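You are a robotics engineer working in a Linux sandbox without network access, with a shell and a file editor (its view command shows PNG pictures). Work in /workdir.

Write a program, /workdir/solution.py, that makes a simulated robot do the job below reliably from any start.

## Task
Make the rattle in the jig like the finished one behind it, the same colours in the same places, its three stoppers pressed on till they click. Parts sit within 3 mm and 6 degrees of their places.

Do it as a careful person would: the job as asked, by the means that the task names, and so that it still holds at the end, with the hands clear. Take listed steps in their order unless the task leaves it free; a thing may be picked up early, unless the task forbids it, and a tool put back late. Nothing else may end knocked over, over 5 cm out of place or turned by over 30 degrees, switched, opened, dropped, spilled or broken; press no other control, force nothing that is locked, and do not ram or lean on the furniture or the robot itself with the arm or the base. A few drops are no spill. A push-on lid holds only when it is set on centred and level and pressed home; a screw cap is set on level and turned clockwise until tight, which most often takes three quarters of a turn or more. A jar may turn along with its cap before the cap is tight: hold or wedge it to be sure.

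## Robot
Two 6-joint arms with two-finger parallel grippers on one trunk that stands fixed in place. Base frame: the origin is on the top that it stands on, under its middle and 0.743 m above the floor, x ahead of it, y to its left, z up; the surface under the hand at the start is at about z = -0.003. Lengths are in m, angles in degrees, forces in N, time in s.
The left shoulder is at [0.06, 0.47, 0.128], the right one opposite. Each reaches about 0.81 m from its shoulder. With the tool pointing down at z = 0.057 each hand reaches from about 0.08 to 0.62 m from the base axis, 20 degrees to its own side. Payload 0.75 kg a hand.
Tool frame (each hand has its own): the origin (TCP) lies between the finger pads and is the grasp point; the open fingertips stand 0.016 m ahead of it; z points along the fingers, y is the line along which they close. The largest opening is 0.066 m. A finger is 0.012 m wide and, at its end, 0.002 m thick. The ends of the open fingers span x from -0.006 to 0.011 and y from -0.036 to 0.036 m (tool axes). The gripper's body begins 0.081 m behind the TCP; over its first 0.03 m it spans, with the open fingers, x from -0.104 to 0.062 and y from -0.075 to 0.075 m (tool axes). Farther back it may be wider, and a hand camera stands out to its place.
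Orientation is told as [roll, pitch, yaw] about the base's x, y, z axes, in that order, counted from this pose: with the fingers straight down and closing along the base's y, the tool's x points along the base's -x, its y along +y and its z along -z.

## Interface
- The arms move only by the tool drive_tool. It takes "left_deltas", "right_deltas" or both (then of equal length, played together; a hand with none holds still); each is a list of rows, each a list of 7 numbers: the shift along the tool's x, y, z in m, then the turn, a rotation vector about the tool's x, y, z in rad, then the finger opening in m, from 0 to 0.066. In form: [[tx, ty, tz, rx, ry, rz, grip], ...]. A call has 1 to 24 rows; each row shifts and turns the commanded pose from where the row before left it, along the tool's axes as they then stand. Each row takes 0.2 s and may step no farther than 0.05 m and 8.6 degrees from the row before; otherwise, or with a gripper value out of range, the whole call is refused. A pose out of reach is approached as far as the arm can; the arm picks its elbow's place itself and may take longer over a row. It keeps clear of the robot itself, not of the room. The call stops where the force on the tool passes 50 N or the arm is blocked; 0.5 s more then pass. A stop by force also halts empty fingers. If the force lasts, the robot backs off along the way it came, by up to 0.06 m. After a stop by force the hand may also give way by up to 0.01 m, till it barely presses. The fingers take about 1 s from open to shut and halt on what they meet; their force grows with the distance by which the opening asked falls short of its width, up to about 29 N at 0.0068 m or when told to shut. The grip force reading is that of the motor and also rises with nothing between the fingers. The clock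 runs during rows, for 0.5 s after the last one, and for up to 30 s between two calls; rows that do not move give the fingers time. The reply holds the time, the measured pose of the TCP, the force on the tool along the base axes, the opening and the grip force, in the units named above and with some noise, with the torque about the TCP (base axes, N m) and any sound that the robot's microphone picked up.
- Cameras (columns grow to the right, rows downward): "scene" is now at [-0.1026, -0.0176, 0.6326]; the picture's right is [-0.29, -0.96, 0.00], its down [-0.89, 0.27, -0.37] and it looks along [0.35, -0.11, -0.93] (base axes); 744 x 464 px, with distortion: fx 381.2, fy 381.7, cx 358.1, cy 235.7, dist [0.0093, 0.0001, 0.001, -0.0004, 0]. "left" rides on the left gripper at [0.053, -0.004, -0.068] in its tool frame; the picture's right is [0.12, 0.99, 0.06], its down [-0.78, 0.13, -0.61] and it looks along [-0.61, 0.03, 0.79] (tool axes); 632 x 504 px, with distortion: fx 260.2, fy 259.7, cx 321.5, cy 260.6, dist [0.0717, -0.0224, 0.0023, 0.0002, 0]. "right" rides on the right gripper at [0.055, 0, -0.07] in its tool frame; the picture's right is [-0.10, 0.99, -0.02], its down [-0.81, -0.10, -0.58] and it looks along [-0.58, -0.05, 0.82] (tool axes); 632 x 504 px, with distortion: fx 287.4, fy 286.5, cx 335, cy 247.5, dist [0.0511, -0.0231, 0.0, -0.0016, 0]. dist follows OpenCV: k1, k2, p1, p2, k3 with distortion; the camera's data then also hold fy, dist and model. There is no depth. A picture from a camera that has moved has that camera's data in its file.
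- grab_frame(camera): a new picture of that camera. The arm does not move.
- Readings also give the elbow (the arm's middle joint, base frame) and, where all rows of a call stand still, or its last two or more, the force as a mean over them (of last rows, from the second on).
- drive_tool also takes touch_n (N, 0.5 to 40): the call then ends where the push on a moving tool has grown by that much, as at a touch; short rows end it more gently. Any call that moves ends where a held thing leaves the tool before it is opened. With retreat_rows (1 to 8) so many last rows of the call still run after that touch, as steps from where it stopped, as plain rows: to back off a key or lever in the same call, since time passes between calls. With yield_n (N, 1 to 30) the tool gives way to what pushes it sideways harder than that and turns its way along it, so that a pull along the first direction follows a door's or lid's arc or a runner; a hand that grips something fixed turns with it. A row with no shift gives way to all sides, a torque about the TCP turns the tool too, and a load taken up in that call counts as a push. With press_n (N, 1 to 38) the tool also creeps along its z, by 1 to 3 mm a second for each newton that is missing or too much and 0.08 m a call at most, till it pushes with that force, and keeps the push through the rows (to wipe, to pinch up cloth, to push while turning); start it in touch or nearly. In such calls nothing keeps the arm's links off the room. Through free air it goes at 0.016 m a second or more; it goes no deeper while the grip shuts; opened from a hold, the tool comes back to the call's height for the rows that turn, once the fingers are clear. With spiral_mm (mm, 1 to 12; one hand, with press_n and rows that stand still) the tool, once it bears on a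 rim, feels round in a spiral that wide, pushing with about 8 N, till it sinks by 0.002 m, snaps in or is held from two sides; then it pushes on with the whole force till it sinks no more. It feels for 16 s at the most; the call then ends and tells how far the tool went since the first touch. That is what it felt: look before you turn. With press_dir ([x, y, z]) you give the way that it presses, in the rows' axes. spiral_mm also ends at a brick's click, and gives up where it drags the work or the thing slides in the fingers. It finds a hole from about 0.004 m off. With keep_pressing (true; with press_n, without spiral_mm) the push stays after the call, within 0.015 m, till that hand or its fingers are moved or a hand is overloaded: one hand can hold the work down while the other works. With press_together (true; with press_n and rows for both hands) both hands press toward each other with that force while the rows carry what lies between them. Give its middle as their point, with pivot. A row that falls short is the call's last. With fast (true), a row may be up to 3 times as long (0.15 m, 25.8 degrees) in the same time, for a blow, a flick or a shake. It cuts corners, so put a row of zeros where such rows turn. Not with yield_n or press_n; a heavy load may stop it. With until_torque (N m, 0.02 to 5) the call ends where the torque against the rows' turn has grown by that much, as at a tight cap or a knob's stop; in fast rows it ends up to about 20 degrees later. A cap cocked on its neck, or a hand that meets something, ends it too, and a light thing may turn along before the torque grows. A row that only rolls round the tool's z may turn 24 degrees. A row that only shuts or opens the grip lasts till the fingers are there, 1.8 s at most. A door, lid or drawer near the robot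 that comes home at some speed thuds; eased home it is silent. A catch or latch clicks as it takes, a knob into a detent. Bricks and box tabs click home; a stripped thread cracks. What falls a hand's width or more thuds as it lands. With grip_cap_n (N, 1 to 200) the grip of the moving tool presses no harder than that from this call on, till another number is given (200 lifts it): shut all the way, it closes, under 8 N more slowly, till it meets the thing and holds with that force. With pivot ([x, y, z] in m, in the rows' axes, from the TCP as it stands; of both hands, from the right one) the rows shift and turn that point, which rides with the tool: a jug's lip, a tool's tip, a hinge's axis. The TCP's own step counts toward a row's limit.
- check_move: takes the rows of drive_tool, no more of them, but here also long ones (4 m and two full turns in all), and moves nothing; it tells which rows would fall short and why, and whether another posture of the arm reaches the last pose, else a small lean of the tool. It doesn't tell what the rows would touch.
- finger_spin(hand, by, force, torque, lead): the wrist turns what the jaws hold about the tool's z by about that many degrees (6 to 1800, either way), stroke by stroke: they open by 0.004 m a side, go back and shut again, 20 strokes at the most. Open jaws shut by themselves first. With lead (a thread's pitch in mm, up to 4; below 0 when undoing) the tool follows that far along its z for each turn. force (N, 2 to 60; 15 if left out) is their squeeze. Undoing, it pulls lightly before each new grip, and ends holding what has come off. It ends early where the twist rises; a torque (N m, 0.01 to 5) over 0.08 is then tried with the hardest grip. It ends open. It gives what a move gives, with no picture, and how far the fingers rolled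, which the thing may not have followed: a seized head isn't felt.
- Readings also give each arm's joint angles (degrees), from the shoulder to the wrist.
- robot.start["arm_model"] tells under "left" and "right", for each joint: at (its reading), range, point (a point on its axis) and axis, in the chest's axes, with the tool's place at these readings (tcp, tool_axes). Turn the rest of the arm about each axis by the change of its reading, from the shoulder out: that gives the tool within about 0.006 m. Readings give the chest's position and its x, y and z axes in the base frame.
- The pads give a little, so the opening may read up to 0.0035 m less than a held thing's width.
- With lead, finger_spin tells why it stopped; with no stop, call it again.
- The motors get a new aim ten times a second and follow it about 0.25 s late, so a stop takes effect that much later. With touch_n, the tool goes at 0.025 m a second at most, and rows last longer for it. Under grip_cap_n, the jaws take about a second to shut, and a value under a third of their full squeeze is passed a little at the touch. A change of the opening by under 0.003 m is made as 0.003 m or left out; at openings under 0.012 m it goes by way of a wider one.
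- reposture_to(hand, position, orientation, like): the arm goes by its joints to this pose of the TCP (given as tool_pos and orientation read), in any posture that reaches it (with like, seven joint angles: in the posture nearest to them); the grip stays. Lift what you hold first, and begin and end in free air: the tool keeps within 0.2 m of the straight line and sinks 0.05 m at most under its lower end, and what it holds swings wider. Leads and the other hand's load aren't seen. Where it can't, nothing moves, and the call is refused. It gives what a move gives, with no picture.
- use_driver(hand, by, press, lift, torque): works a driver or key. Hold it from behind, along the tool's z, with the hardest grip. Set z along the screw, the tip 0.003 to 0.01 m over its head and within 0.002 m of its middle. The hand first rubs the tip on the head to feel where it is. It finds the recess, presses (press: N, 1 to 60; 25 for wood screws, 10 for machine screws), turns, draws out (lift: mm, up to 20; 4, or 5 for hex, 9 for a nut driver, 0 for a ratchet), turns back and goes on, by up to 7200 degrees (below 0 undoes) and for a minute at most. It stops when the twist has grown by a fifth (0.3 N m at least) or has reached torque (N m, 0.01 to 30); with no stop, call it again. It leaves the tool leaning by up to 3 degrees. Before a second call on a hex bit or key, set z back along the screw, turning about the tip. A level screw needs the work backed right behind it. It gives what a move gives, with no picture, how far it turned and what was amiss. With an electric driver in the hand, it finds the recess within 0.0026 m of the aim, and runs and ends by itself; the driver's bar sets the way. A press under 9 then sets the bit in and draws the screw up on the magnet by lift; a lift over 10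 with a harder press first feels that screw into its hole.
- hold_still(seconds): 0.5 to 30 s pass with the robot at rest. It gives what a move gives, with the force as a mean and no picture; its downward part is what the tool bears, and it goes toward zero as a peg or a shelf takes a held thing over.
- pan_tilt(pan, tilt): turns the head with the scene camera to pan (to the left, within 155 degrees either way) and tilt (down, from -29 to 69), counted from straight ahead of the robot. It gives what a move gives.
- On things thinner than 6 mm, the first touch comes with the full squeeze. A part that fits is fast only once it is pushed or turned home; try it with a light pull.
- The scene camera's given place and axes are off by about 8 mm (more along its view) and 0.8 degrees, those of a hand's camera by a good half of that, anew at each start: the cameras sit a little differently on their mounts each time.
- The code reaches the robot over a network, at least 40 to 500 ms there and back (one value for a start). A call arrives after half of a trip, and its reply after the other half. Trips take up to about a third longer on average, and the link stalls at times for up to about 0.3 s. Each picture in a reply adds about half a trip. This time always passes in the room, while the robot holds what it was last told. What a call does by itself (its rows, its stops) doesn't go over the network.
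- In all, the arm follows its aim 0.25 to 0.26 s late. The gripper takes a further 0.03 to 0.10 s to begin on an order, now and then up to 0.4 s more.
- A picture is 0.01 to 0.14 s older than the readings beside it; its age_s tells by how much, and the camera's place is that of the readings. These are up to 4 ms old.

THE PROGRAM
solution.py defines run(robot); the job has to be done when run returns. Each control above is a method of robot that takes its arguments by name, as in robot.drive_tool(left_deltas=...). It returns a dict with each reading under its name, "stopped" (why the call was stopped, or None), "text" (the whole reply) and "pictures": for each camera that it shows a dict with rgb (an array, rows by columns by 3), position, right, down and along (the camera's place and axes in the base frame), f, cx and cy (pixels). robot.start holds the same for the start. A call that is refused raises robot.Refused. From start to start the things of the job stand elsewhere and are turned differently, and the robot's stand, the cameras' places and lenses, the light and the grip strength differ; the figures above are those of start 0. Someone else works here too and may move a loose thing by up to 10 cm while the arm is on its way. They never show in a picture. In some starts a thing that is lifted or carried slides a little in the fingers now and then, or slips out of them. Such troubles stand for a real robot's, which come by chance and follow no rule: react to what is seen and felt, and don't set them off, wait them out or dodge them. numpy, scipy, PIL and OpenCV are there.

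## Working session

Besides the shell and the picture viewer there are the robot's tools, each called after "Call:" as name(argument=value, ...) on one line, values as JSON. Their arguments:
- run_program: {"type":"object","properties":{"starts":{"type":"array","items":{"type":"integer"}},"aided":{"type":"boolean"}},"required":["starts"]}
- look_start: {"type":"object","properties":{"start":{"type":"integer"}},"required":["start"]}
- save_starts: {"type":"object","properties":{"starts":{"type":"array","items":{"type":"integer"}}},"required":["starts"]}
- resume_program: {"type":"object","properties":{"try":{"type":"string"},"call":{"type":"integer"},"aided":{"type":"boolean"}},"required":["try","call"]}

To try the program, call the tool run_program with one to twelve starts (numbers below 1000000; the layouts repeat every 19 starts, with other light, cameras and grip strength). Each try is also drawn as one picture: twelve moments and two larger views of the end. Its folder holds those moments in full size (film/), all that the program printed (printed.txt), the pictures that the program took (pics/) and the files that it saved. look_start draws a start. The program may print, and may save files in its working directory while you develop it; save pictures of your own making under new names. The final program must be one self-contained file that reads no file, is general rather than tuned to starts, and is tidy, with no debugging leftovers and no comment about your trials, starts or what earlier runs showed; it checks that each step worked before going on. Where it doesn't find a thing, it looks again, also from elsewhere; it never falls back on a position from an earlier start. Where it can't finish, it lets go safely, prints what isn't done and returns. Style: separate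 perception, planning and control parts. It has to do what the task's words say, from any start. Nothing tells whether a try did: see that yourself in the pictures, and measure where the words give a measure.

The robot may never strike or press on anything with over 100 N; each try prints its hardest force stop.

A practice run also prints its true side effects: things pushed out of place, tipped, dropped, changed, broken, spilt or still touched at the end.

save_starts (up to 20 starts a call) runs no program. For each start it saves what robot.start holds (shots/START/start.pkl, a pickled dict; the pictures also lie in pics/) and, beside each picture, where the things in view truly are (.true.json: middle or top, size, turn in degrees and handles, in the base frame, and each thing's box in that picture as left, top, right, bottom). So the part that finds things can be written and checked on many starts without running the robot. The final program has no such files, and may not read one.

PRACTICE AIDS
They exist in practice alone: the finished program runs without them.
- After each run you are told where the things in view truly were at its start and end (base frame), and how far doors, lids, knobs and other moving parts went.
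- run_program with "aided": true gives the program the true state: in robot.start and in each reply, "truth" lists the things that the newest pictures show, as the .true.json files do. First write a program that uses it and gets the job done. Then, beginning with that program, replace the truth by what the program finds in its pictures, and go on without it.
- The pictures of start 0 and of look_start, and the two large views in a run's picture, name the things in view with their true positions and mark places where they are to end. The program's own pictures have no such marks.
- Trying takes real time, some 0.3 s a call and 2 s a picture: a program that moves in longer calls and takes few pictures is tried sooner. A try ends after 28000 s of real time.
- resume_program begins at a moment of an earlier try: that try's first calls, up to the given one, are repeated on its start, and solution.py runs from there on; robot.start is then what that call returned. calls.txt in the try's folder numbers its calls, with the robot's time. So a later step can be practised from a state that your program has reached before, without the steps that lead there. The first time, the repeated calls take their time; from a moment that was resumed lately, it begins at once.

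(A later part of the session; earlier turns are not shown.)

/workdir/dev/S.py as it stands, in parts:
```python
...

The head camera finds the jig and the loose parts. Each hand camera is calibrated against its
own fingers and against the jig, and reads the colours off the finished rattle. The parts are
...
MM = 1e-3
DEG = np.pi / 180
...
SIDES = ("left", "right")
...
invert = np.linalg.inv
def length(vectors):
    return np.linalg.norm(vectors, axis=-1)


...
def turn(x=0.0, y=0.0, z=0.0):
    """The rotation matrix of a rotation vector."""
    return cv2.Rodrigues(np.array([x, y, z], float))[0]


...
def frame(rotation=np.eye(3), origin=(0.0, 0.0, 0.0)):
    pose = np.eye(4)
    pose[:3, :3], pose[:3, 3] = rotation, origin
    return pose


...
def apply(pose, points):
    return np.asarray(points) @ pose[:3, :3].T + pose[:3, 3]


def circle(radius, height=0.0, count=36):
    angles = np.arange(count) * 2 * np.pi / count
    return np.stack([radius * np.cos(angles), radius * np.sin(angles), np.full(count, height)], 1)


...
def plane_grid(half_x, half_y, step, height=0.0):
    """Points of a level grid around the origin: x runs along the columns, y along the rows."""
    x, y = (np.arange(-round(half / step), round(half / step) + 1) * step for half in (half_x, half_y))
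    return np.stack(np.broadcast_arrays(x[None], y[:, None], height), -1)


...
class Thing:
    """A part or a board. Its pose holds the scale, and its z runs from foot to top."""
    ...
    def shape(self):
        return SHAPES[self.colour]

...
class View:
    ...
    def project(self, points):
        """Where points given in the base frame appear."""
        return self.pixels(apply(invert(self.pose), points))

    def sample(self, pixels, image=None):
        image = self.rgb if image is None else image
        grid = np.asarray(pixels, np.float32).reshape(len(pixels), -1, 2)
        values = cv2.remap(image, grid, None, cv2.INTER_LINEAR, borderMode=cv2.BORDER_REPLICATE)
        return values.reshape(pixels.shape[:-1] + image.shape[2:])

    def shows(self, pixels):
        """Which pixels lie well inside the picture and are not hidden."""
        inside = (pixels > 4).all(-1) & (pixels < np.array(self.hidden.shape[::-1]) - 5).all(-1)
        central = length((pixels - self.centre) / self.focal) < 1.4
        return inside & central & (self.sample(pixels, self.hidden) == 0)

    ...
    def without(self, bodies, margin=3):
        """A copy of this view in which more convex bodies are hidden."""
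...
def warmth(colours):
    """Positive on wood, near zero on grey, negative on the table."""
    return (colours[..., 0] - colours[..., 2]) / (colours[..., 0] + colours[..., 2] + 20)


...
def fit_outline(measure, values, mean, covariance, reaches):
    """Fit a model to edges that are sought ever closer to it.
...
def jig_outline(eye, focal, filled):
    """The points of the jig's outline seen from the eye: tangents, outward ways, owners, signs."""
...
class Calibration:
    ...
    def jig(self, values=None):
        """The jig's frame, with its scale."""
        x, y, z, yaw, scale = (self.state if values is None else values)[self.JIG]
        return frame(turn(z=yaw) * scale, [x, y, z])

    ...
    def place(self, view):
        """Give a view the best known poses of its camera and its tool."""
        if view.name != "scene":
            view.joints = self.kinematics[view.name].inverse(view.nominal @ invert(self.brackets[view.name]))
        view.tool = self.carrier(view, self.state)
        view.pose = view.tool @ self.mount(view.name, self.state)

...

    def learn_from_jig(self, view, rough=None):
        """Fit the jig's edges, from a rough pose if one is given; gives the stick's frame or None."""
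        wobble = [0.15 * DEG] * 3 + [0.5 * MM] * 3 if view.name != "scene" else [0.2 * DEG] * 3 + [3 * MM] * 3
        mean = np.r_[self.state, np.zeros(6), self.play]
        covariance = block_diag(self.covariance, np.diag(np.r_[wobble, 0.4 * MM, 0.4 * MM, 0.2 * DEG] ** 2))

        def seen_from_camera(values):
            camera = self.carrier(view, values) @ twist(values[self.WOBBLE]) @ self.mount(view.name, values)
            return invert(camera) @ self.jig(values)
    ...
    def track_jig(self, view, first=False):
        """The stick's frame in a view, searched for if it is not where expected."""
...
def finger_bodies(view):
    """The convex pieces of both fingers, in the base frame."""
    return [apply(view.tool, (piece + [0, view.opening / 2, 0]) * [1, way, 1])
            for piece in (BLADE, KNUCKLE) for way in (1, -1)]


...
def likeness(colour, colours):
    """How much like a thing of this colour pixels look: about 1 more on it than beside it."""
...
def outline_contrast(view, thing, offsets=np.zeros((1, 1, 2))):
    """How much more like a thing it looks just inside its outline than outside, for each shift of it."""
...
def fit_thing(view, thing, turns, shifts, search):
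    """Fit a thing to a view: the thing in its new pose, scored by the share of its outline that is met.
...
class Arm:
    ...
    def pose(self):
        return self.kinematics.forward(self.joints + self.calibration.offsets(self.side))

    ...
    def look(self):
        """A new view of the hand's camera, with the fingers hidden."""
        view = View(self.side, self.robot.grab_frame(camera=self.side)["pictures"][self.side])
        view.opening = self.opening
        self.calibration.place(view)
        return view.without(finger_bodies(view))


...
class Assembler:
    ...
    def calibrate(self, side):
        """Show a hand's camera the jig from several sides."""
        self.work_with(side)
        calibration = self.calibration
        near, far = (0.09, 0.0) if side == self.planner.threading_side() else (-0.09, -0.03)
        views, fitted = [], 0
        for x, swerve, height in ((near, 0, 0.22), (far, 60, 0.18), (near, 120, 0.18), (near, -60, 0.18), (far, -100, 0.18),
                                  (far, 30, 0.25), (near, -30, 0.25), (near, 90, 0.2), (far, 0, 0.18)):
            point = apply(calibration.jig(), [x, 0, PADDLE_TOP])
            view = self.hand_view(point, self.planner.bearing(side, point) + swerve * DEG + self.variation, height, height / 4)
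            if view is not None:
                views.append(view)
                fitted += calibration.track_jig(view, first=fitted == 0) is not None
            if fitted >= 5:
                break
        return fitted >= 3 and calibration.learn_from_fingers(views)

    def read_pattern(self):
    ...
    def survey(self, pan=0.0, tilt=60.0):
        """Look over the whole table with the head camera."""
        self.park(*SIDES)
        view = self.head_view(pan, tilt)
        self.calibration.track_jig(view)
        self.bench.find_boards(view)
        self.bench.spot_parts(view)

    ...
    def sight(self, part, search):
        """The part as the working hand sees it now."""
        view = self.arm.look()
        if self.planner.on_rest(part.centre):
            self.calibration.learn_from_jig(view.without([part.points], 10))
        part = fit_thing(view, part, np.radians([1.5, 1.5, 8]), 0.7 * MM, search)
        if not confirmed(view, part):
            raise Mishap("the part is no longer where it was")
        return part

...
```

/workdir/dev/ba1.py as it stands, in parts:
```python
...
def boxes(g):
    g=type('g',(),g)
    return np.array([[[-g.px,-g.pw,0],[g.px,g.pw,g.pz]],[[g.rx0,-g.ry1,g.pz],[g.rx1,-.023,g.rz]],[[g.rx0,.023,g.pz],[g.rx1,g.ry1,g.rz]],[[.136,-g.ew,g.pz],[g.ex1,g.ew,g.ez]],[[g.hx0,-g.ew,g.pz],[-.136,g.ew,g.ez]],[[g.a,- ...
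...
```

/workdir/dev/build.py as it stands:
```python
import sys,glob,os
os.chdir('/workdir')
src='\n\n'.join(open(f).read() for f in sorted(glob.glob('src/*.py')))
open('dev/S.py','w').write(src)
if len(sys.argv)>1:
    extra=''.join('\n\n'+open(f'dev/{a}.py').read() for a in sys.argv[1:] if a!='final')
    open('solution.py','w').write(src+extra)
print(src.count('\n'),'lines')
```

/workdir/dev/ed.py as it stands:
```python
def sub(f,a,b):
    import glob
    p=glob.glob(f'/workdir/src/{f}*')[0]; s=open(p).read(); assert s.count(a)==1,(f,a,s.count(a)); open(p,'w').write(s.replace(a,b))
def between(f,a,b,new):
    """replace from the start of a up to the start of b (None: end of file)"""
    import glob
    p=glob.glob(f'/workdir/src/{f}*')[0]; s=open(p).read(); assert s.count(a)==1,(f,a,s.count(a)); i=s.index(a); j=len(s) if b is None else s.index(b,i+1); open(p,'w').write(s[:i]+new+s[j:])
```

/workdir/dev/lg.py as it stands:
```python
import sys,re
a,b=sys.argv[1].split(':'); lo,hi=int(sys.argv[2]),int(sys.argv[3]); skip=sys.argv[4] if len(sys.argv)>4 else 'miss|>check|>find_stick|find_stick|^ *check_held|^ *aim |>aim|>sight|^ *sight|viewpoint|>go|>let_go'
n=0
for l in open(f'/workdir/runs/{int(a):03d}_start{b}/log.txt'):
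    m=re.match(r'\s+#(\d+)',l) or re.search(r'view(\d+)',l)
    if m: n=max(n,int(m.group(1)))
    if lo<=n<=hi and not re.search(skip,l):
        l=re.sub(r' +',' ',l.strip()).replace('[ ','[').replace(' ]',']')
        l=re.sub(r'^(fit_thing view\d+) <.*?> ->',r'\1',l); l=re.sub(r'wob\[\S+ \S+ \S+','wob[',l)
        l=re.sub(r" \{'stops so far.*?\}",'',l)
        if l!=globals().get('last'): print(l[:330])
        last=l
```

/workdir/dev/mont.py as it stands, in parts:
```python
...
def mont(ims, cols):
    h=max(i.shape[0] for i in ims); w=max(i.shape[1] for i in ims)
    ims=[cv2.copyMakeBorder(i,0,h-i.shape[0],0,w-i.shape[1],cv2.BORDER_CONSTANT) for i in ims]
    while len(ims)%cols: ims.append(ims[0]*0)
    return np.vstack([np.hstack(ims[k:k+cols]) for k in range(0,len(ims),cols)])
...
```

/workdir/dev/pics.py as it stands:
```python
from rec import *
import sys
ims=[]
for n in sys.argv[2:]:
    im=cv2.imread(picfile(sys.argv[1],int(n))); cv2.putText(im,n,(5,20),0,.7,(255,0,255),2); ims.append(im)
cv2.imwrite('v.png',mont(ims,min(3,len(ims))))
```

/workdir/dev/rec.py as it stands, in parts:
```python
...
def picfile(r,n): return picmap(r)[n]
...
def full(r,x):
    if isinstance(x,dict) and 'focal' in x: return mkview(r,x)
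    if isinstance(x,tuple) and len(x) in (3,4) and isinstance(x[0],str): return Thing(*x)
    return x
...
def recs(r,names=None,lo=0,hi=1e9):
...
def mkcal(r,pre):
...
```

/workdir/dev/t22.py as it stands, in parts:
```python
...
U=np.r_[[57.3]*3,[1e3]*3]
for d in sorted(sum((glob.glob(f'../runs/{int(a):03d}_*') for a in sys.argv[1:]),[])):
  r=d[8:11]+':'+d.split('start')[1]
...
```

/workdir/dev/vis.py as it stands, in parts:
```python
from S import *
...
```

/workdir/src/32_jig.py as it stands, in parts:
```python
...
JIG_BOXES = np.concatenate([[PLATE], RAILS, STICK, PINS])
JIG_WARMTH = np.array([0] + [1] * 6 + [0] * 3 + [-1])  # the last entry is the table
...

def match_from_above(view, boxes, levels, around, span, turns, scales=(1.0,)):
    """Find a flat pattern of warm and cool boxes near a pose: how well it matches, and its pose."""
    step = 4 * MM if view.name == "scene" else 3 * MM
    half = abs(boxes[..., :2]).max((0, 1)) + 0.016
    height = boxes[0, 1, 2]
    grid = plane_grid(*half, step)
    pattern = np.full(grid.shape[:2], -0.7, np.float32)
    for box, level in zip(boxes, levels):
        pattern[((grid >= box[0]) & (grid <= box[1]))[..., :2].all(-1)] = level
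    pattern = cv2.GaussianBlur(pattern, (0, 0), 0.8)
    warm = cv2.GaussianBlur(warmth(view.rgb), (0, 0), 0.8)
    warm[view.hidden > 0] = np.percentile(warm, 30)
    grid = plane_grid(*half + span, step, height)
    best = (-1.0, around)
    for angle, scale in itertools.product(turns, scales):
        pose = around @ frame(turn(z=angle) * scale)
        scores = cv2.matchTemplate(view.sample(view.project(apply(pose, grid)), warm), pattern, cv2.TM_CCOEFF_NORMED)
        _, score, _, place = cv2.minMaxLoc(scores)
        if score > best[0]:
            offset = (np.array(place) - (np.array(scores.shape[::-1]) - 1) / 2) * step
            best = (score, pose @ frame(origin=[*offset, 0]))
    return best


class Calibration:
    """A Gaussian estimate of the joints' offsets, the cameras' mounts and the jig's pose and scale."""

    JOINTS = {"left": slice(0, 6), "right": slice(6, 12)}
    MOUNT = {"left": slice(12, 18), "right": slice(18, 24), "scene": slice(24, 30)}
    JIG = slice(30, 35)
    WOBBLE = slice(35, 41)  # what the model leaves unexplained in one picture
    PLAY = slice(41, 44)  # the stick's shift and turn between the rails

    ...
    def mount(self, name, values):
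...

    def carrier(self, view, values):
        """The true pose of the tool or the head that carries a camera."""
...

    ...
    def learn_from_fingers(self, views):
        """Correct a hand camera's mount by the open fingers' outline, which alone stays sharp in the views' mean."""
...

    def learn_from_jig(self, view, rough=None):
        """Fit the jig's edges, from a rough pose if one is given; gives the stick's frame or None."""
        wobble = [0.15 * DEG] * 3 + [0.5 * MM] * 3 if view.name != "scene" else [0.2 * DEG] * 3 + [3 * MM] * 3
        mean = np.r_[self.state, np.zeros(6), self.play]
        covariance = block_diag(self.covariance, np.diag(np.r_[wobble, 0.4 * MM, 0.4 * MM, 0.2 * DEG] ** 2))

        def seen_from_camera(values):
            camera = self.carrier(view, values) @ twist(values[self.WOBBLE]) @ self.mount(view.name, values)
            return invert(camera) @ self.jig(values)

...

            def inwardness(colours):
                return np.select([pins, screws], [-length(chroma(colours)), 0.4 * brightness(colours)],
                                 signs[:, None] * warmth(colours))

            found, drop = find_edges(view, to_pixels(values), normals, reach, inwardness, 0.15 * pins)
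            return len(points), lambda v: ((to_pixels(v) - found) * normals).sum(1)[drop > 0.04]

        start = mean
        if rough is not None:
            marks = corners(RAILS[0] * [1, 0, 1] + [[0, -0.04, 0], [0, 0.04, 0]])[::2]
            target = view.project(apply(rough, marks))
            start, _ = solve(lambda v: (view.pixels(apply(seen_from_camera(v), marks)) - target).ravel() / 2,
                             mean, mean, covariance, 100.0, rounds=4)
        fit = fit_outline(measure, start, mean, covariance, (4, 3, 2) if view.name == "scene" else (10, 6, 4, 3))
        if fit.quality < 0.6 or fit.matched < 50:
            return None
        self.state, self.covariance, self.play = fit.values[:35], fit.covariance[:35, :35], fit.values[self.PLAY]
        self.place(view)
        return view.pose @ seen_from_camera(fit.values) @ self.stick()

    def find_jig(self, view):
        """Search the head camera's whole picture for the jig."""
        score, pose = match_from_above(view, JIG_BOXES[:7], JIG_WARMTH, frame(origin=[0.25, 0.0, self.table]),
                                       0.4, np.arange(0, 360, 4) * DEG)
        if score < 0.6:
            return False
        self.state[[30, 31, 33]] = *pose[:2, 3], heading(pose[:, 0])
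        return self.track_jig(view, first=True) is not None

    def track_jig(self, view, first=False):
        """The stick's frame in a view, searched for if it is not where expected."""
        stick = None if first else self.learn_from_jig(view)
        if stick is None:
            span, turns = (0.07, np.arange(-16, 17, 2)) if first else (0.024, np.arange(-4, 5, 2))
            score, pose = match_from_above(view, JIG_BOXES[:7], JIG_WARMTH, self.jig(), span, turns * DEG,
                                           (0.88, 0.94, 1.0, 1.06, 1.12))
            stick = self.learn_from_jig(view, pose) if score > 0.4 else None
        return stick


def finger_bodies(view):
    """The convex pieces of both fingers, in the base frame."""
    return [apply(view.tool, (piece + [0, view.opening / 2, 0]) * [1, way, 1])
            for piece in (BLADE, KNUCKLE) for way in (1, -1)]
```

```bash
cd /workdir/dev; cat > t23.py <<'E'
# first acquisition of the jig from every calibration view, with the prior of the first
from rec import *
import S,sys,glob,os
last=[None]; fo=S.fit_outline
def f2(*a):
    f=fo(*a); last[0]=(f,a[1]); return f
S.fit_outline=f2
ims=[]; allq=[]
for d in sorted(sum((glob.glob(f'../runs/{int(a):03d}_*') for a in sys.argv[1:]),[])):
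  r=d[8:11]+':'+d.split('start')[1]
  es=[e for e in recs(r,['learn_from_jig'],0,45) if 'calibrate' in e['ctx']]
  for side in SIDES:
    ee=[e for e in es if e['args'][0].name==side]; q=[]
    for v in {e['args'][0].n:e['args'][0] for e in ee}.values():
        c=mkcal(r,ee[0]['pre']); c.state=c.state.copy()
        c.place(v); v.hidden[:]=0; v=v.without(finger_bodies(v)); last[0]=None
        st=c.track_jig(v,first=True); q.append(round(last[0][0].quality*100) if last[0] else 0)
        if 0<q[-1]<72:
            im=np.ascontiguousarray(v.rgb[...,::-1].astype(np.uint8))
            for vals,col in ((last[0][1],(255,255,0)),(last[0][0].values,(255,0,255))):
                c.state=vals[:35]; c.place(v); pose=c.jig()
                px=v.project(apply(pose,jig_outline(apply(invert(pose),v.pose[:3,3]),v.focal[0],c.filled)[0]))
                for p in px[v.shows(px)]: cv2.circle(im,tuple(np.round(p).astype(int)),1,col,-1)
            cv2.putText(im,f'{r} {v.n} {q[-1]}',(105,20),0,.7,(255,0,255),2); ims.append(im[:400,100:550])
    print(r,side,q); allq+=q
print(np.histogram(allq,[0,50,60,70,80,101])[0])
if ims: cv2.imwrite('v.png',mont(ims[::max(1,len(ims)//8)][:8],4))
E
python3 t23.py 20 15
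```

```text
015:1 left [82, 75, 33, 66, 88]
015:1 right [78, 99, 87, 85, 84]
015:10 left [21, 81, 19, 81, 86, 88]
015:10 right [20, 88, 87, 83, 91, 91]
015:14 left [84, 79, 46, 20, 88]
015:14 right [82, 98, 91, 84, 90, 90]
015:6 left [63, 86, 81, 86, 21]
015:6 right [91, 83, 25, 91, 90]
020:0 left [83, 86, 12, 75, 87]
020:0 right [8, 94, 92, 90, 94, 91]
020:13 left [42, 88, 19, 85, 85, 89]
020:13 right [78, 59, 85, 91, 90, 78, 92]
020:16 left [83, 84, 28, 48, 90]
020:16 right [83, 57, 93, 93, 32, 96, 85]
020:4 left [59, 78, 8, 71, 83, 77]
020:4 right [80, 76, 86, 86, 74, 75]
020:5 left [59, 78, 21, 90, 92, 72]
020:5 right [10, 74, 98, 90, 87, 90]
020:7 left [80, 89, 53, 27, 89]
020:7 right [20, 46, 92, 91, 88, 86, 86]
[21  5  2 15 72]
```

View /workdir/dev/v.png

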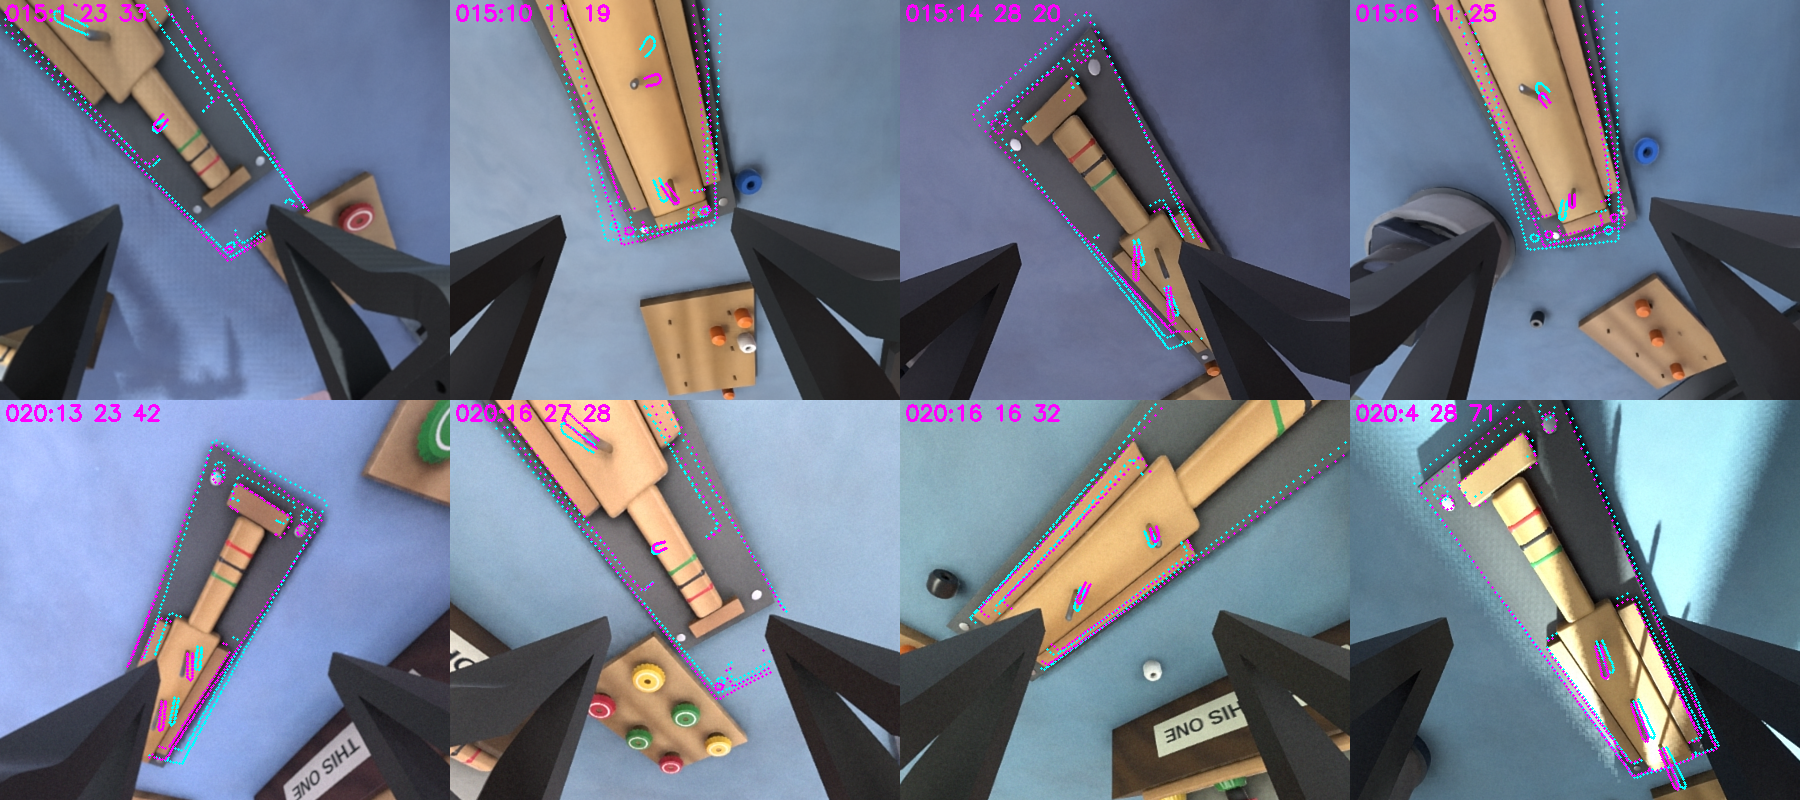

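```bash
cd /workdir && python3 - <<'E'
import sys; sys.path.insert(0,'dev')
from ed import *
between('32','def match_from_above','class Calibration','''def relief(boxes, levels, step):
    """A grid of points on top of some boxes and on the table around them, and how warm each should look."""
    points = plane_grid(*abs(boxes[..., :2]).max((0, 1)) + 0.016, step)
    pattern = np.full(points.shape[:2], -0.7, np.float32)
    for box, level in zip(boxes, levels):
        covered = ((points >= box[0]) & (points <= box[1]))[..., :2].all(-1)
        pattern[covered], points[covered, 2] = level, box[1, 2]
    return points, cv2.GaussianBlur(pattern, (0, 0), 0.8)


def match_from_above(view, boxes, levels, around, span, turns):
    """Find a flat pattern of warm and cool boxes near a pose: how well it matches, and its pose."""
    step = 4 * MM
    points, pattern = relief(boxes, levels, step)
    warm = cv2.GaussianBlur(warmth(view.rgb), (0, 0), 0.8)
    warm[view.hidden > 0] = np.percentile(warm, 30)
    grid = plane_grid(*points[-1, -1, :2] + span, step, boxes[0, 1, 2])
    best = (-1.0, around)
    for angle in turns:
        pose = around @ frame(turn(z=angle))
        scores = cv2.matchTemplate(view.sample(view.project(apply(pose, grid)), warm), pattern, cv2.TM_CCOEFF_NORMED)
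        _, score, _, place = cv2.minMaxLoc(scores)
        if score > best[0]:
            offset = (np.array(place) - (np.array(scores.shape[::-1]) - 1) / 2) * step
            best = (score, pose @ frame(origin=[*offset, 0]))
    return best


''')
sub('32','''    def learn_from_jig(self, view, rough=None):
        """Fit the jig's edges, from a rough pose if one is given; gives the stick's frame or None."""''','''    def learn_from_jig(self, view, start):
        """Fit the jig's edges, beginning with a state; gives the stick's frame or None."""''')
between('32','        start = mean\n','        if fit.quality < 0.6','''        fit = fit_outline(measure, np.r_[start, mean[35:]], mean, covariance,
                          (4, 3, 2) if view.name == "scene" else (10, 6, 4, 3))
''')
between('32','        return self.track_jig(view, first=True) is not None','def finger_bodies','''        return self.learn_from_jig(view, self.state) is not None

    def search_jig(self, view):
        """A likely state in which the jig's wood lies on warm pixels, found by ever finer random steps."""
        points, pattern = relief(JIG_BOXES[:7], JIG_WARMTH, 6 * MM)
        warm = cv2.GaussianBlur(warmth(view.rgb), (0, 0), 2.0)

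        def to_pixels(values):
            camera = self.carrier(view, values) @ self.mount(view.name, values)
            return view.pixels(apply(invert(camera) @ self.jig(values), points.reshape(-1, 3)))

        best, dice = self.state, np.random.default_rng(0)
        for spread in np.geomspace(1.3, 0.06, 9):
            states = np.vstack([best, dice.multivariate_normal(best, spread ** 2 * self.covariance, 120)])
            pixels = np.array([to_pixels(values) for values in states])
            seen, meant = (np.ma.array(levels, mask=~view.shows(pixels)).anom(1).filled(0)
                           for levels in np.broadcast_arrays(view.sample(pixels, warm), pattern.ravel()))
            best = states[((seen * meant).sum(1) / (length(seen) + 0.1) / (length(meant) + 3)).argmax()]
        return best

    def track_jig(self, view, first=False):
        """The stick's frame in a view, searched for if it is not where expected; else None."""
        stick = None if first else self.learn_from_jig(view, self.state)
        return self.learn_from_jig(view, self.search_jig(view)) if stick is None else stick


''')
sub('60','self.calibration.learn_from_jig(view.without([part.points], 10))','self.calibration.track_jig(view.without([part.points], 10))')
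E
python3 dev/build.py; grep -n "def plane_grid" -A8 src/10*; cd dev; time python3 t23.py 20 15
```

```text
1703 lines
97:def plane_grid(half_x, half_y, step, height=0.0):
98-    """Points of a level grid around the origin: x runs along the columns, y along the rows."""
99-    x, y = (np.arange(-round(half / step), round(half / step) + 1) * step for half in (half_x, half_y))
100-    return np.stack(np.broadcast_arrays(x[None], y[:, None], height), -1)
101-
102-
103-class Kinematics:
104-    """One arm as waist, shoulder, elbow and a three-joint wrist; all angles zero is straight up."""
105-
015:1 left [81, 75, 67, 84, 89]
015:1 right [77, 99, 88, 86, 84]
015:10 left [87, 81, 89, 81, 86, 89]
015:10 right [86, 88, 87, 84, 88, 91]
015:14 left [84, 79, 76, 61, 88]
015:14 right [81, 98, 91, 85, 90, 90]
015:6 left [87, 87, 81, 86, 91]
015:6 right [59, 75, 82, 65, 91]
020:0 left [83, 86, 87, 84, 87]
020:0 right [84, 95, 92, 90, 94, 91]
020:13 left [77, 88, 79, 85, 85, 89]
020:13 right [79, 92, 84, 91, 90, 77, 92]
020:16 left [83, 84, 81, 89, 90]
020:16 right [83, 94, 90, 92, 86, 96, 87]
020:4 left [73, 78, 79, 55, 82, 76]
020:4 right [80, 75, 84, 86, 73, 76]
020:5 left [76, 79, 84, 90, 92, 72]
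020:5 right [89, 96, 98, 90, 86, 90]
020:7 left [79, 89, 85, 76, 90]
020:7 right [85, 93, 91, 90, 88, 86, 86]
[ 0  2  3 21 89]
real	1m2.487s
user	1m1.425s
sys	0m2.126s
```

View /workdir/dev/v.png

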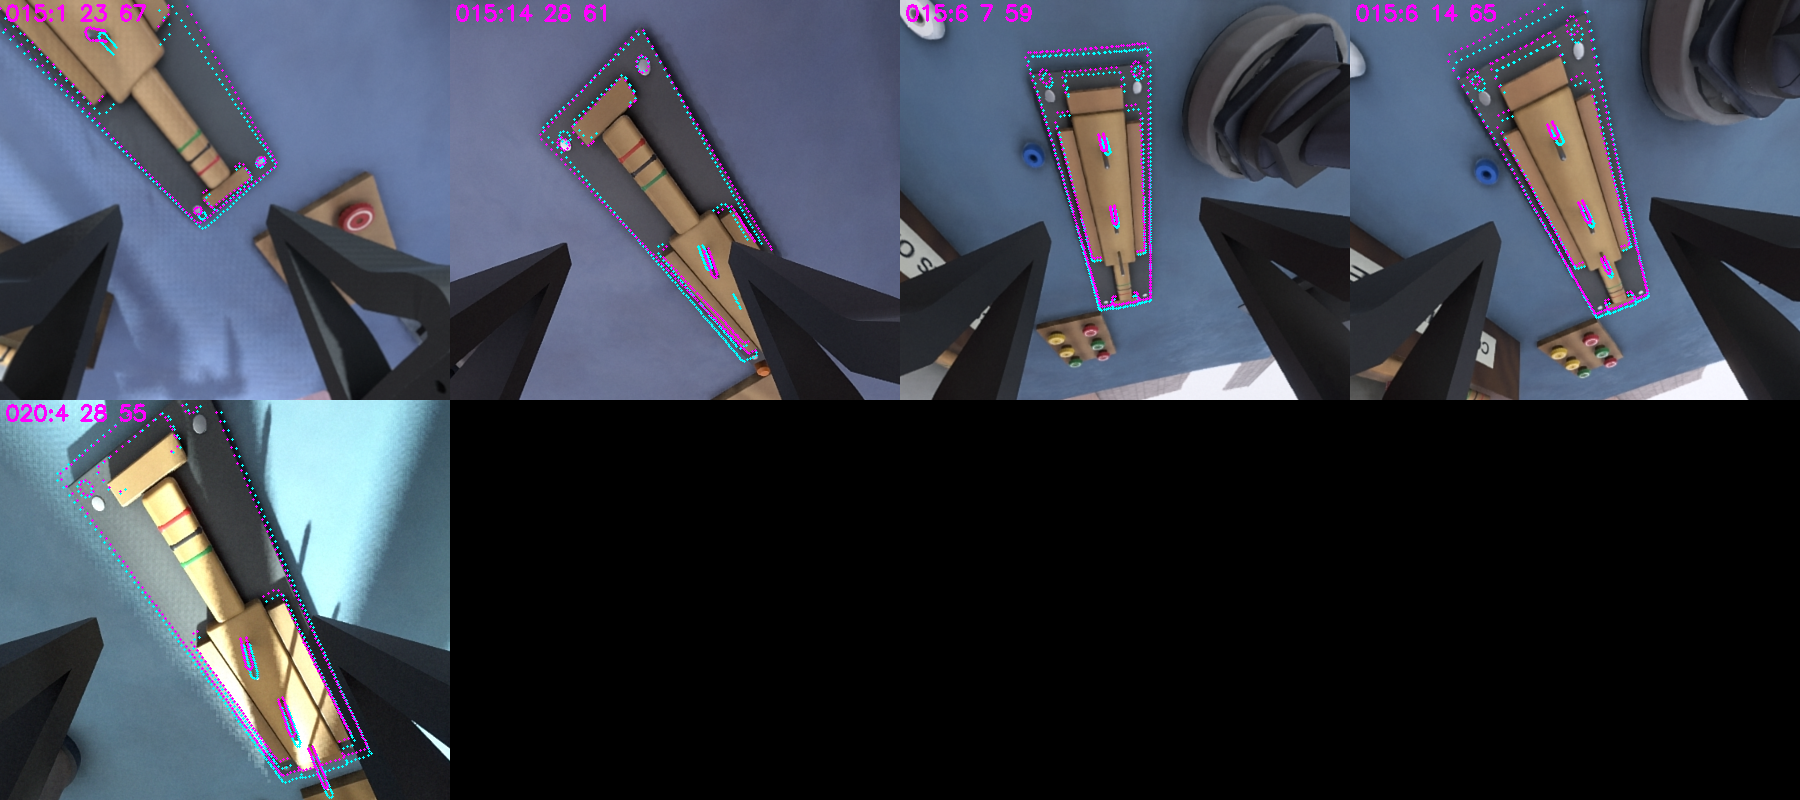

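```bash
cd /workdir && python3 - <<'E'
import sys; sys.path.insert(0,'dev')
from ed import *
sub('32','''    def learn_from_jig(self, view, start):
        """Fit the jig's edges, beginning with a state; gives the stick's frame or None."""''','''    def learn_from_jig(self, view, rough=None):
        """Fit the jig's edges, from a rough state if one is given; gives the stick's frame or None."""''')
between('32','        fit = fit_outline(measure, np.r_[start','            return None','''        if rough is None:
            fit = fit_outline(measure, mean, mean, covariance, (4, 3, 2) if view.name == "scene" else (10, 6, 4, 3))
        else:
            fit = fit_outline(measure, np.r_[rough, mean[35:]], mean, covariance, (24, 16, 10, 6, 4, 3))
        if fit.quality < (0.6 if rough is None else 0.7) or fit.matched < 50:
''')
sub('32','return self.learn_from_jig(view, self.state) is not None','return self.learn_from_jig(view) is not None')
sub('32','else self.learn_from_jig(view, self.state)','else self.learn_from_jig(view)')
sub('32','"""The stick\'s frame in a view, searched','"""The stick\'s frame in a hand\'s view, searched')
sub('32','np.geomspace(1.3, 0.06, 9)','np.geomspace(1.3, 0.1, 12)')
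sub('60','''        self.calibration.track_jig(view)
        self.bench.find_boards''','''        self.calibration.learn_from_jig(view)
        self.bench.find_boards''')
sub('60','self.calibration.track_jig(view.without([part.points], 10))','self.calibration.learn_from_jig(view.without([part.points], 10))')
sub('60','''        views, fitted = [], 0
''','''        views, fitted, before = [], 0, (calibration.state, calibration.covariance)
''')
sub('60','''        return fitted >= 3 and calibration.learn_from_fingers(views)
''','''        if fitted >= 4 and calibration.learn_from_fingers(views):
            return True
        calibration.state, calibration.covariance = before
        return False
''')
E
python3 dev/build.py; cd dev; time python3 t23.py 20 15 13 | tail -34
```

```text
1708 lines
013:0 left [81, 87, 87, 77, 86]
013:0 right [64, 95, 92, 90, 96, 88]
013:1 left [81, 76, 71, 82, 87]
013:1 right [76, 97, 88, 89, 85]
013:10 left [95, 88, 91, 83, 89, 87]
013:10 right [64, 93, 85, 85, 89, 90]
013:13 left [74, 90, 78, 85, 88]
013:13 right [78, 93, 93, 90, 92, 82]
013:14 left [83, 83, 76, 61, 85]
013:14 right [82, 98, 91, 86, 87, 91]
013:6 left [85, 89, 81, 86, 91]
013:6 right [93, 82, 95, 92, 88]
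015:1 left [81, 74, 75, 79, 88]
015:1 right [78, 97, 87, 86, 85]
015:10 left [88, 82, 89, 81, 86, 89]
015:10 right [60, 88, 87, 83, 89, 91]
015:14 left [84, 79, 76, 63, 88]
015:14 right [81, 98, 91, 84, 89, 90]
015:6 left [87, 87, 81, 63, 91]
015:6 right [94, 77, 97, 91, 90]
020:0 left [82, 86, 90, 84, 87]
020:0 right [80, 94, 92, 90, 94, 88]
020:13 left [77, 88, 79, 85, 86, 88]
020:13 right [79, 91, 85, 90, 90, 58, 92]
020:16 left [83, 84, 81, 89, 90]
020:16 right [83, 96, 91, 92, 86, 94, 87]
020:4 left [74, 79, 80, 70, 82, 77]
020:4 right [81, 75, 86, 85, 75, 76]
020:5 left [62, 78, 86, 90, 91, 73]
020:5 right [89, 96, 98, 90, 86, 27]
020:7 left [79, 89, 85, 60, 89]
020:7 right [85, 93, 92, 91, 88, 49, 85]
[  2   1   8  28 141]
real	2m10.301s
user	2m10.432s
sys	0m3.436s
```

```bash
cd /workdir && grep -n "^!!\|>mount\|>lay" runs/020_start4/log.txt | cut -d: -f2- | cut -c1-60 | uniq -c | awk '{$1=$1};1' | tr '\n' ';' | sed "s/Mishap('the part is no longer where it was')/S/g; s/Mishap('the fingers have not closed squarely on the/P/g" | cut -c1-6000 | sed 's/1 //g; s/>mount /m:/g; s/!! //g'
```

```text
m:red 0;pick P;m:red 0;pick P;m:red 0;pick P;m:red 0;pick P;m:red 0;>lay;m:red 0;m:green 1;pick P;m:green 1;pick P;m:green 1;sight S;m:green 1;sight S;m:green 1;sight S;m:green 1;sight S;m:green 1;sight S;m:green 1;sight S;m:green 1;sight S;m:green 1;sight S;m:green 1;sight S;m:green 1;sight S;m:green 1;pick Mishap('stopped in row 3 (left hand): the held thing;m:green 1;sight S;m:green 1;sight S;m:green 1;pick P;m:green 1;pick P;m:green 1;>lay;m:green 1;m:yellow 2;pick P;m:yellow 2;pick P;m:yellow 2;>lay;m:yellow 2;pick P;m:yellow 2;pick P;m:yellow 2;pick P;m:yellow 2;pick P;m:yellow 2;pick P;m:yellow 2;sight S;m:yellow 2;>lay;m:yellow 2;go Mishap('right hand out of reach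, approached as far as;m:yellow 2;go Mishap('right hand out of reach, approached as far as;m:yellow 2;go Mishap('right hand out of reach, approached as far as;m:yellow 2;go Mishap('right hand out of reach, approached as far as;m:yellow 2;go Mishap('right hand out of reach, approached as far as;m:yellow 2;go Mishap('right hand out of reach, approached as far as;m:yellow 2;go Mishap('right hand out of reach, approached as far as;m:yellow 2;go Mishap('right hand out of reach, approached as far as;m:yellow 2;go Mishap('right hand out of reach, approached as far as;m:yellow 2;go Mishap('right hand out of reach, approached as far as;
```

```bash
cd /workdir && awk '/^ +#[0-9]+/{n=$1} /^!!|>lay/{print n, substr($0,1,30)}' runs/020_start4/log.txt | tail -22 | tr '\n' ';'; echo; grep -B6 -m2 "out of reach" runs/020_start4/log.txt | cut -c1-260; grep -B4 -m1 "^!! go" runs/020_start0/log.txt | cut -c1-260;  grep -B4 -m1 "^!! approach" runs/020_start0/log.txt | cut -c1-260
```

```text
#400 !! pick Mishap('the fingers ha;#423   >lay  ;#482 !! pick Mishap('the fingers ha;#502 !! pick Mishap('the fingers ha;#520   >lay  ;#548 !! pick Mishap('the fingers ha;#566 !! pick Mishap('the fingers ha;#586 !! pick Mishap('the fingers ha;#609 !! pick Mishap('the fingers ha;#627 !! pick Mishap('the fingers ha;#635 !! sight Mishap('the part is n;#655   >lay  ;#838 !! go Mishap('right hand out o;#1024 !! go Mishap('right hand out o;#1212 !! go Mishap('right hand out o;#1386 !! go Mishap('right hand out o;#1573 !! go Mishap('right hand out o;#1765 !! go Mishap('right hand out o;#1951 !! go Mishap('right hand out o;#2134 !! go Mishap('right hand out o;#2316 !! go Mishap('right hand out o;#2481 !! go Mishap('right hand out o;
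    #836 t1666 r n8 [ 286.6 -535.1   68.3] [3.9, 0.1, 24.1] F [10.0, -2.1, -2.2] w66.0>66.1/0.1   
      miss [-1.5  1.9 -0.2] dq*10 [ 1.8 -4.6  5.   2.  -1.9  1.7] lag [-1.  -2.4  1.  -1.   1.  -1. ]
   go -> [ 297.4 -545.3   69.7]y23t[0. 0.]  0.0s
  inspect -> []  2.2s
  >inspect  [ 101.5 -518.6    6.5]
   >go   0.066
    #838 t1671 r n8 [ 183.6 -500.4   59.9] [5.3, 17.0, -9.0] F [9.3, -2.7, -2.4] w66.0>66.1/0.0   {'right hand out of reach, approached as far as the arm can': "row 7 (row 7: the arm would meet the robot's body; short by 0.008 m and 3.0 degrees)"}
!! go Mishap('right hand out of reach, approached as far as the arm can')
 >find  white
  >inspect  [  34.  -374.    10.5]
   >go   0.066
    #217 t359 r n19 [ -18.2 -337.1  101.5] [0.5, 10.3, 80.8] F [2.8, -9.0, -1.6] w66.0>65.9/0.0  stopped in row 19 (right hand): the arm was blocked (arm near the robot's body); the commanded pose is now the measured one {'right hand out of reach, approached a
!! go Mishap("stopped in row 19 (right hand): the arm was blocked (arm near the robot's body); the commanded pose is now the measured one")
  inspect -> [<yellow [130.9   5.5  -7.1] ax[ -0.9  -0.  -57.3] q2.88>]  3.5s
 find -> <yellow [130.9   5.5  -7.1] ax[ -0.9  -0.  -57.3] q4.00>  3.5s
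 >pick  <yellow [130.9   5.5  -7.1] ax[ -0.9  -0.  -57.3] q4.00>
  >approach  <yellow [130.9   5.5  -7.1] ax[ -0.9  -0.  -57.3] q4.00>
!! approach Mishap('there is no room for the fingers')
```

```bash
cd /workdir && python3 dev/lg.py 20:4 520 549 'miss|find_stick|viewpoint|>go|go ->|sight|locate_part' | cut -c1-200;  cd dev; python3 pics.py 20:4 520 531 546
```

```text
#520 t955 l n4 [433.3 301.1 38.] [3.9, 2.5, -32.3] F [0.8, -0.3, -9.2] w22.3>28.0/10.0
>check_held
fit_thing view521 <yellow [436.6 301. 38.5] ax[2. -0.4 57.3] q0.81> 88/109 sw0.23 0.0s
held <yellow [5.7 -3.7 12.9] ax[-1.5 0.4 -57.3] q0.81>
check_held -> view521 0.0s
>set_down
>lay
#522 t960 l n18 [259.6 58.1 36.5] [4.0, 2.6, -92.7] F [-3.3, 7.5, 2.7] w22.3>28.0/10.1
#523 t961 l n1 [260.1 53.9 25.9] [4.0, 1.7, -92.7] F [0.7, -2.6, 4.0] w22.3>28.0/10.5
#524 t962 l n1 [258.1 55.4 24.5] [3.5, 2.0, -92.6] F [-0.2, 2.2, 3.1] w22.3>28.0/10.1
#525 t963 l n2 [257.9 56.1 18.5] [3.4, 2.0, -92.7] F [0.7, -2.3, 5.4] w22.3>28.0/9.6
>let_go
#526 t965 l n3 [257.5 56.3 17.6] [3.4, 2.0, -92.7] F [0.3, -2.5, 5.7] w41.3>40.9/0.1 {'grip_cap_n': 200}
#527 t966 l n4 [256.9 56. 39.8] [3.2, 2.1, -92.6] F [-1.1, -0.8, -7.9] w41.3>40.9/0.0
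mount -> False 3.6s
>mount yellow 2
>find yellow
>inspect [264.3 56. 19.4]
#528 t971 l n19 [258.4 475.8 229.7] [3.7, 0.9, -1.2] F [2.8, -1.0, -6.2] w41.3>40.9/0.1
#529 t976 r n21 [255.4 64.1 72.2] [4.3, -1.1, 37.0] F [-8.1, -23.9, -3.1] w66.0>66.1/0.1
#531 t979 r n5 [321.5 41.7 87.8] [5.4, -2.9, 36.6] F [-2.3, -1.7, -6.4] w66.0>66.1/0.0
fit_thing view532 <black [377.7 198.4 0.7] ax[-1.5 -0.6 57.3] q0.00> 0/1 sw0.00 0.0s
inspect -> [] 4.2s
>inspect [385.7 229.6 15.5]
#533 t988 r n19 [249.1 -459.6 239.6] [3.2, 0.5, 3.9] F [8.4, 0.9, 4.8] w66.0>66.1/0.0
#534 t991 l n10 [424.7 276.2 68.9] [4.3, -3.2, 29.6] F [-10.6, 7.7, 0.7] w66.0>66.1/0.0
#536 t994 l n6 [376.7 220.3 68.3] [2.1, -4.5, 45.5] F [12.6, -10.2, -0.9] w66.0>66.1/0.0
fit_thing view535 <wood [412.8 298.7 -7.4] ax[0. -0. 57.3] q0.28> 31/110 sw-0.83 0.0s
fit_thing view537 <red [367.1 350.6 15.7] ax[0. 0.5 57.3] q0.07> 3/44 sw0.53 0.0s
fit_thing view537 <yellow [389.5 233.6 15.8] ax[0.8 0.8 57.3] q0.99> 127/128 sw0.30 0.0s
fit_thing view537 <green [379.6 293.1 15.4] ax[0.6 1. 57.3] q0.73> 94/128 sw-0.00 0.0s
inspect -> [<yellow [389.5 233.6 15.8] ax[0.8 0.8 57.3] q2.96> <green [379.6 293.1 15.4] ax[0.6 1. 57.3] q2.84>] 3.2s
find -> <yellow [389.5 233.6 15.8] ax[0.8 0.8 57.3] q4.00> 7.4s
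>pick <yellow [389.5 233.6 15.8] ax[0.8 0.8 57.3] q4.00>
>approach <yellow [389.5 233.6 15.8] ax[0.8 0.8 57.3] q4.00>
#538 t1000 l n6 [380.2 237.3 38.] [0.5, -4.2, 64.2] F [2.3, -1.6, 5.4] w43.3>43.0/0.1
approach -> <grasp [390.5 236.1 25.3]y68t[0. 0.] w43 c3.6> 0.8s
fit_thing view539 <yellow [390.3 235.4 16.1] ax[0.6 1.5 57.3] q1.00> 128/128 sw0.39 0.0s
#540 t1002 l n1 [380.7 240.4 26.7] [0.8, -4.2, 64.6] F [0.6, -1.0, 6.0] w43.3>43.0/0.1
#541 t1003 l n4 [381.2 240.6 16.2] [0.5, -4.3, 64.2] F [1.1, 0.0, 11.8] w43.3>42.7/0.0
fit_thing view542 <yellow [391.1 236. 15.6] ax[0.3 1.5 57.3] q0.93> 119/128 sw0.18 0.0s
#543 t1005 l n1 [381.5 240.3 16.1] [0.3, -4.1, 64.1] F [0.7, -0.9, 19.1] w43.3>43.0/0.6
fit_thing view544 <yellow [391.3 235.8 15.5] ax[0.2 1.3 57.3] q0.92> 118/128 sw0.21 0.0s
fit_thing view545 <yellow [391.3 235.7 15.6] ax[0.1 1.3 57.3] q0.92> 118/128 sw0.18 0.0s
fit_thing view546 <yellow [391.3 235.7 15.6] ax[0.2 1.3 57.3] q0.92> 118/128 sw0.16 0.0s
#547 t1009 l n3 [381.3 240. 16.1] [0.3, -4.0, 63.9] F [-3.9, 1.6, 17.5] w22.3>23.8/9.2 {'grip_cap_n': 12}
#548 t1011 l n3 [381.3 240. 16.1] [0.3, -4.0, 63.9] F [-3.1, 1.6, 17.3] w22.3>22.7/6.3 {'grip_cap_n': 12}
!! pick Mishap('the fingers have not closed squarely on the part')
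>recover
#549 t1012 l n3 [383.4 239.4 16.2] [-0.2, -4.0, 64.0] F [-0.1, 0.1, 14.1] w40.3>40.3/0.1 {'grip_cap_n': 200}Traceback (most recent call last):
  File "/workdir/dev/pics.py", line 5, in <module>
    im=cv2.imread(picfile(sys.argv[1],int(n))); cv2.putText(im,n,(5,20),0,.7,(255,0,255),2); ims.append(im)
                  ~~~~~~~^^^^^^^^^^^^^^^^^^^^
  File "/workdir/dev/rec.py", line 13, in picfile
    def picfile(r,n): return picmap(r)[n]
                             ~~~~~~~~~^^^
KeyError: 520
```

View /workdir/dev/v.png

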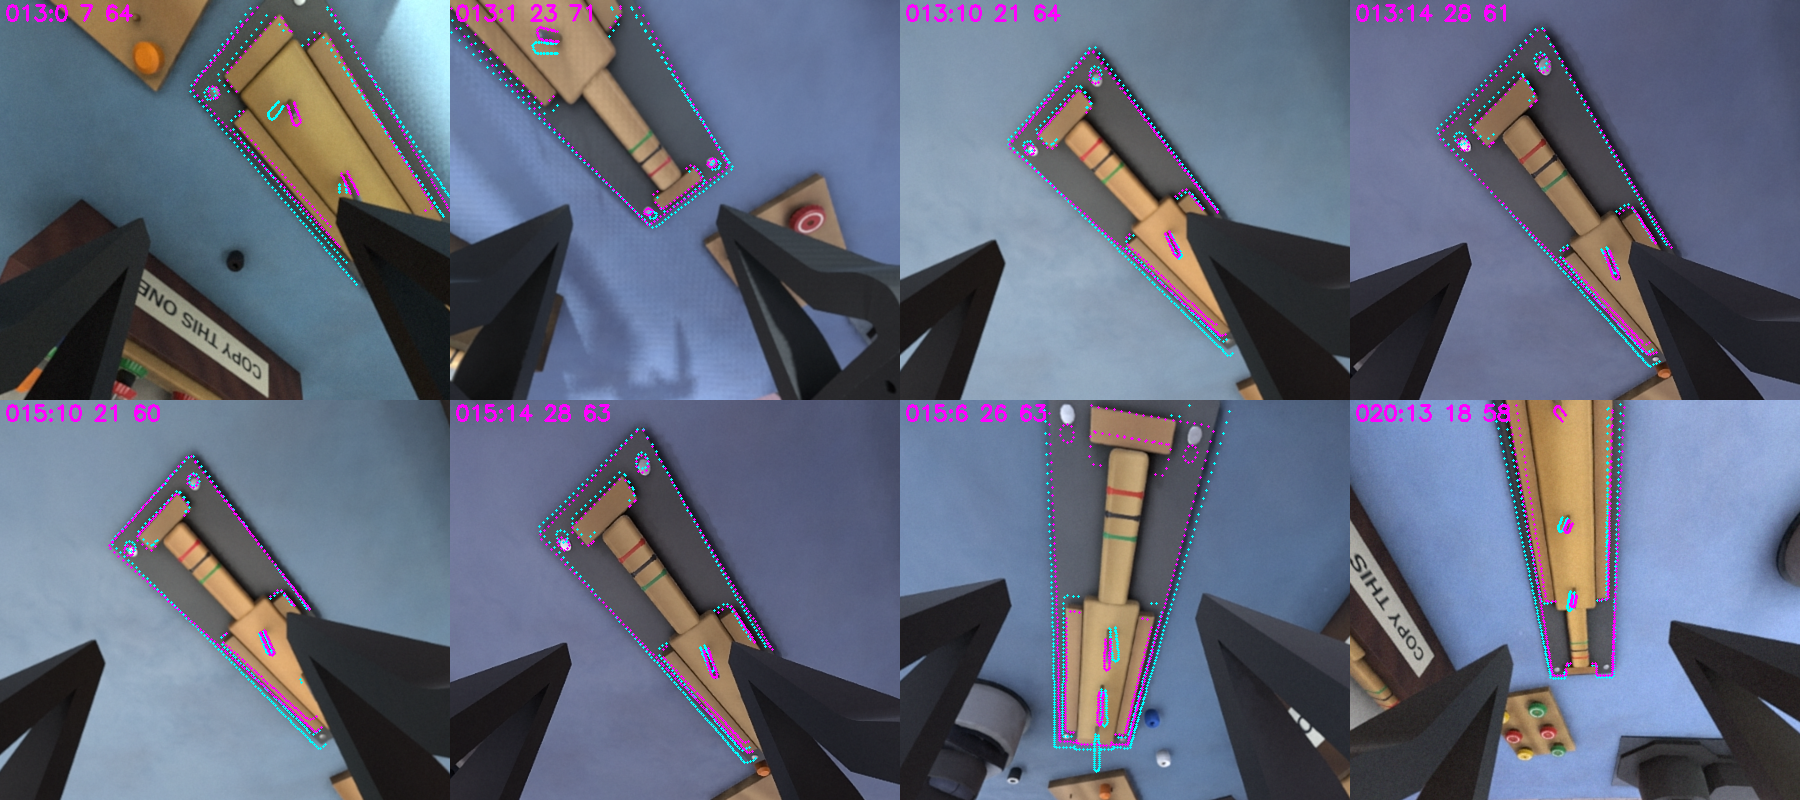

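```bash
cd /workdir/dev; cat > t24.py <<'E'
from rec import *
import sys
r=sys.argv[1]; col=sys.argv[2]; ims=[]
for n in map(int,sys.argv[3:]):
    es=list(recs(r,['locate_part'],n,n))
    for e in es:
        if e['args'][1]==col:
            v,_,p,s=e['args'][:4]; t=fit_thing(v,Thing(col,frame(np.eye(3)*s,p)),1.5*DEG,10*MM,7*MM); print(n,(p*1e3).round(),t.score,outline_contrast(v,t))
    im=cv2.imread(picfile(r,n)); L=likeness(col,cv2.GaussianBlur(im[...,::-1].astype(np.float32),(0,0),1))
    ims+=[im,cv2.cvtColor(np.clip(L*120,0,255).astype(np.uint8),cv2.COLOR_GRAY2BGR)]
cv2.imwrite('v.png',mont([i[:330] for i in ims],2))
E
python3 t24.py 20:4 yellow 530 532
```

```text
530 [358. 198.   6.] 0.2734375 [0.1707674]
530 [270.  70.   6.] 0.65625 [0.18631449]
530 [280. -14.   6.] 0.10526315789473684 [0.13534008]
530 [292.  14.   6.] 0.2911392405063291 [0.09029076]
532 [394. 198.   6.] 0.1978021978021978 [0.11338431]
532 [270.  64.   6.] 0.6640625 [0.18897608]
532 [272. -10.   6.] 0.3333333333333333 [0.14303679]
532 [252. 128.   6.] 0.265625 [0.1550336]
```

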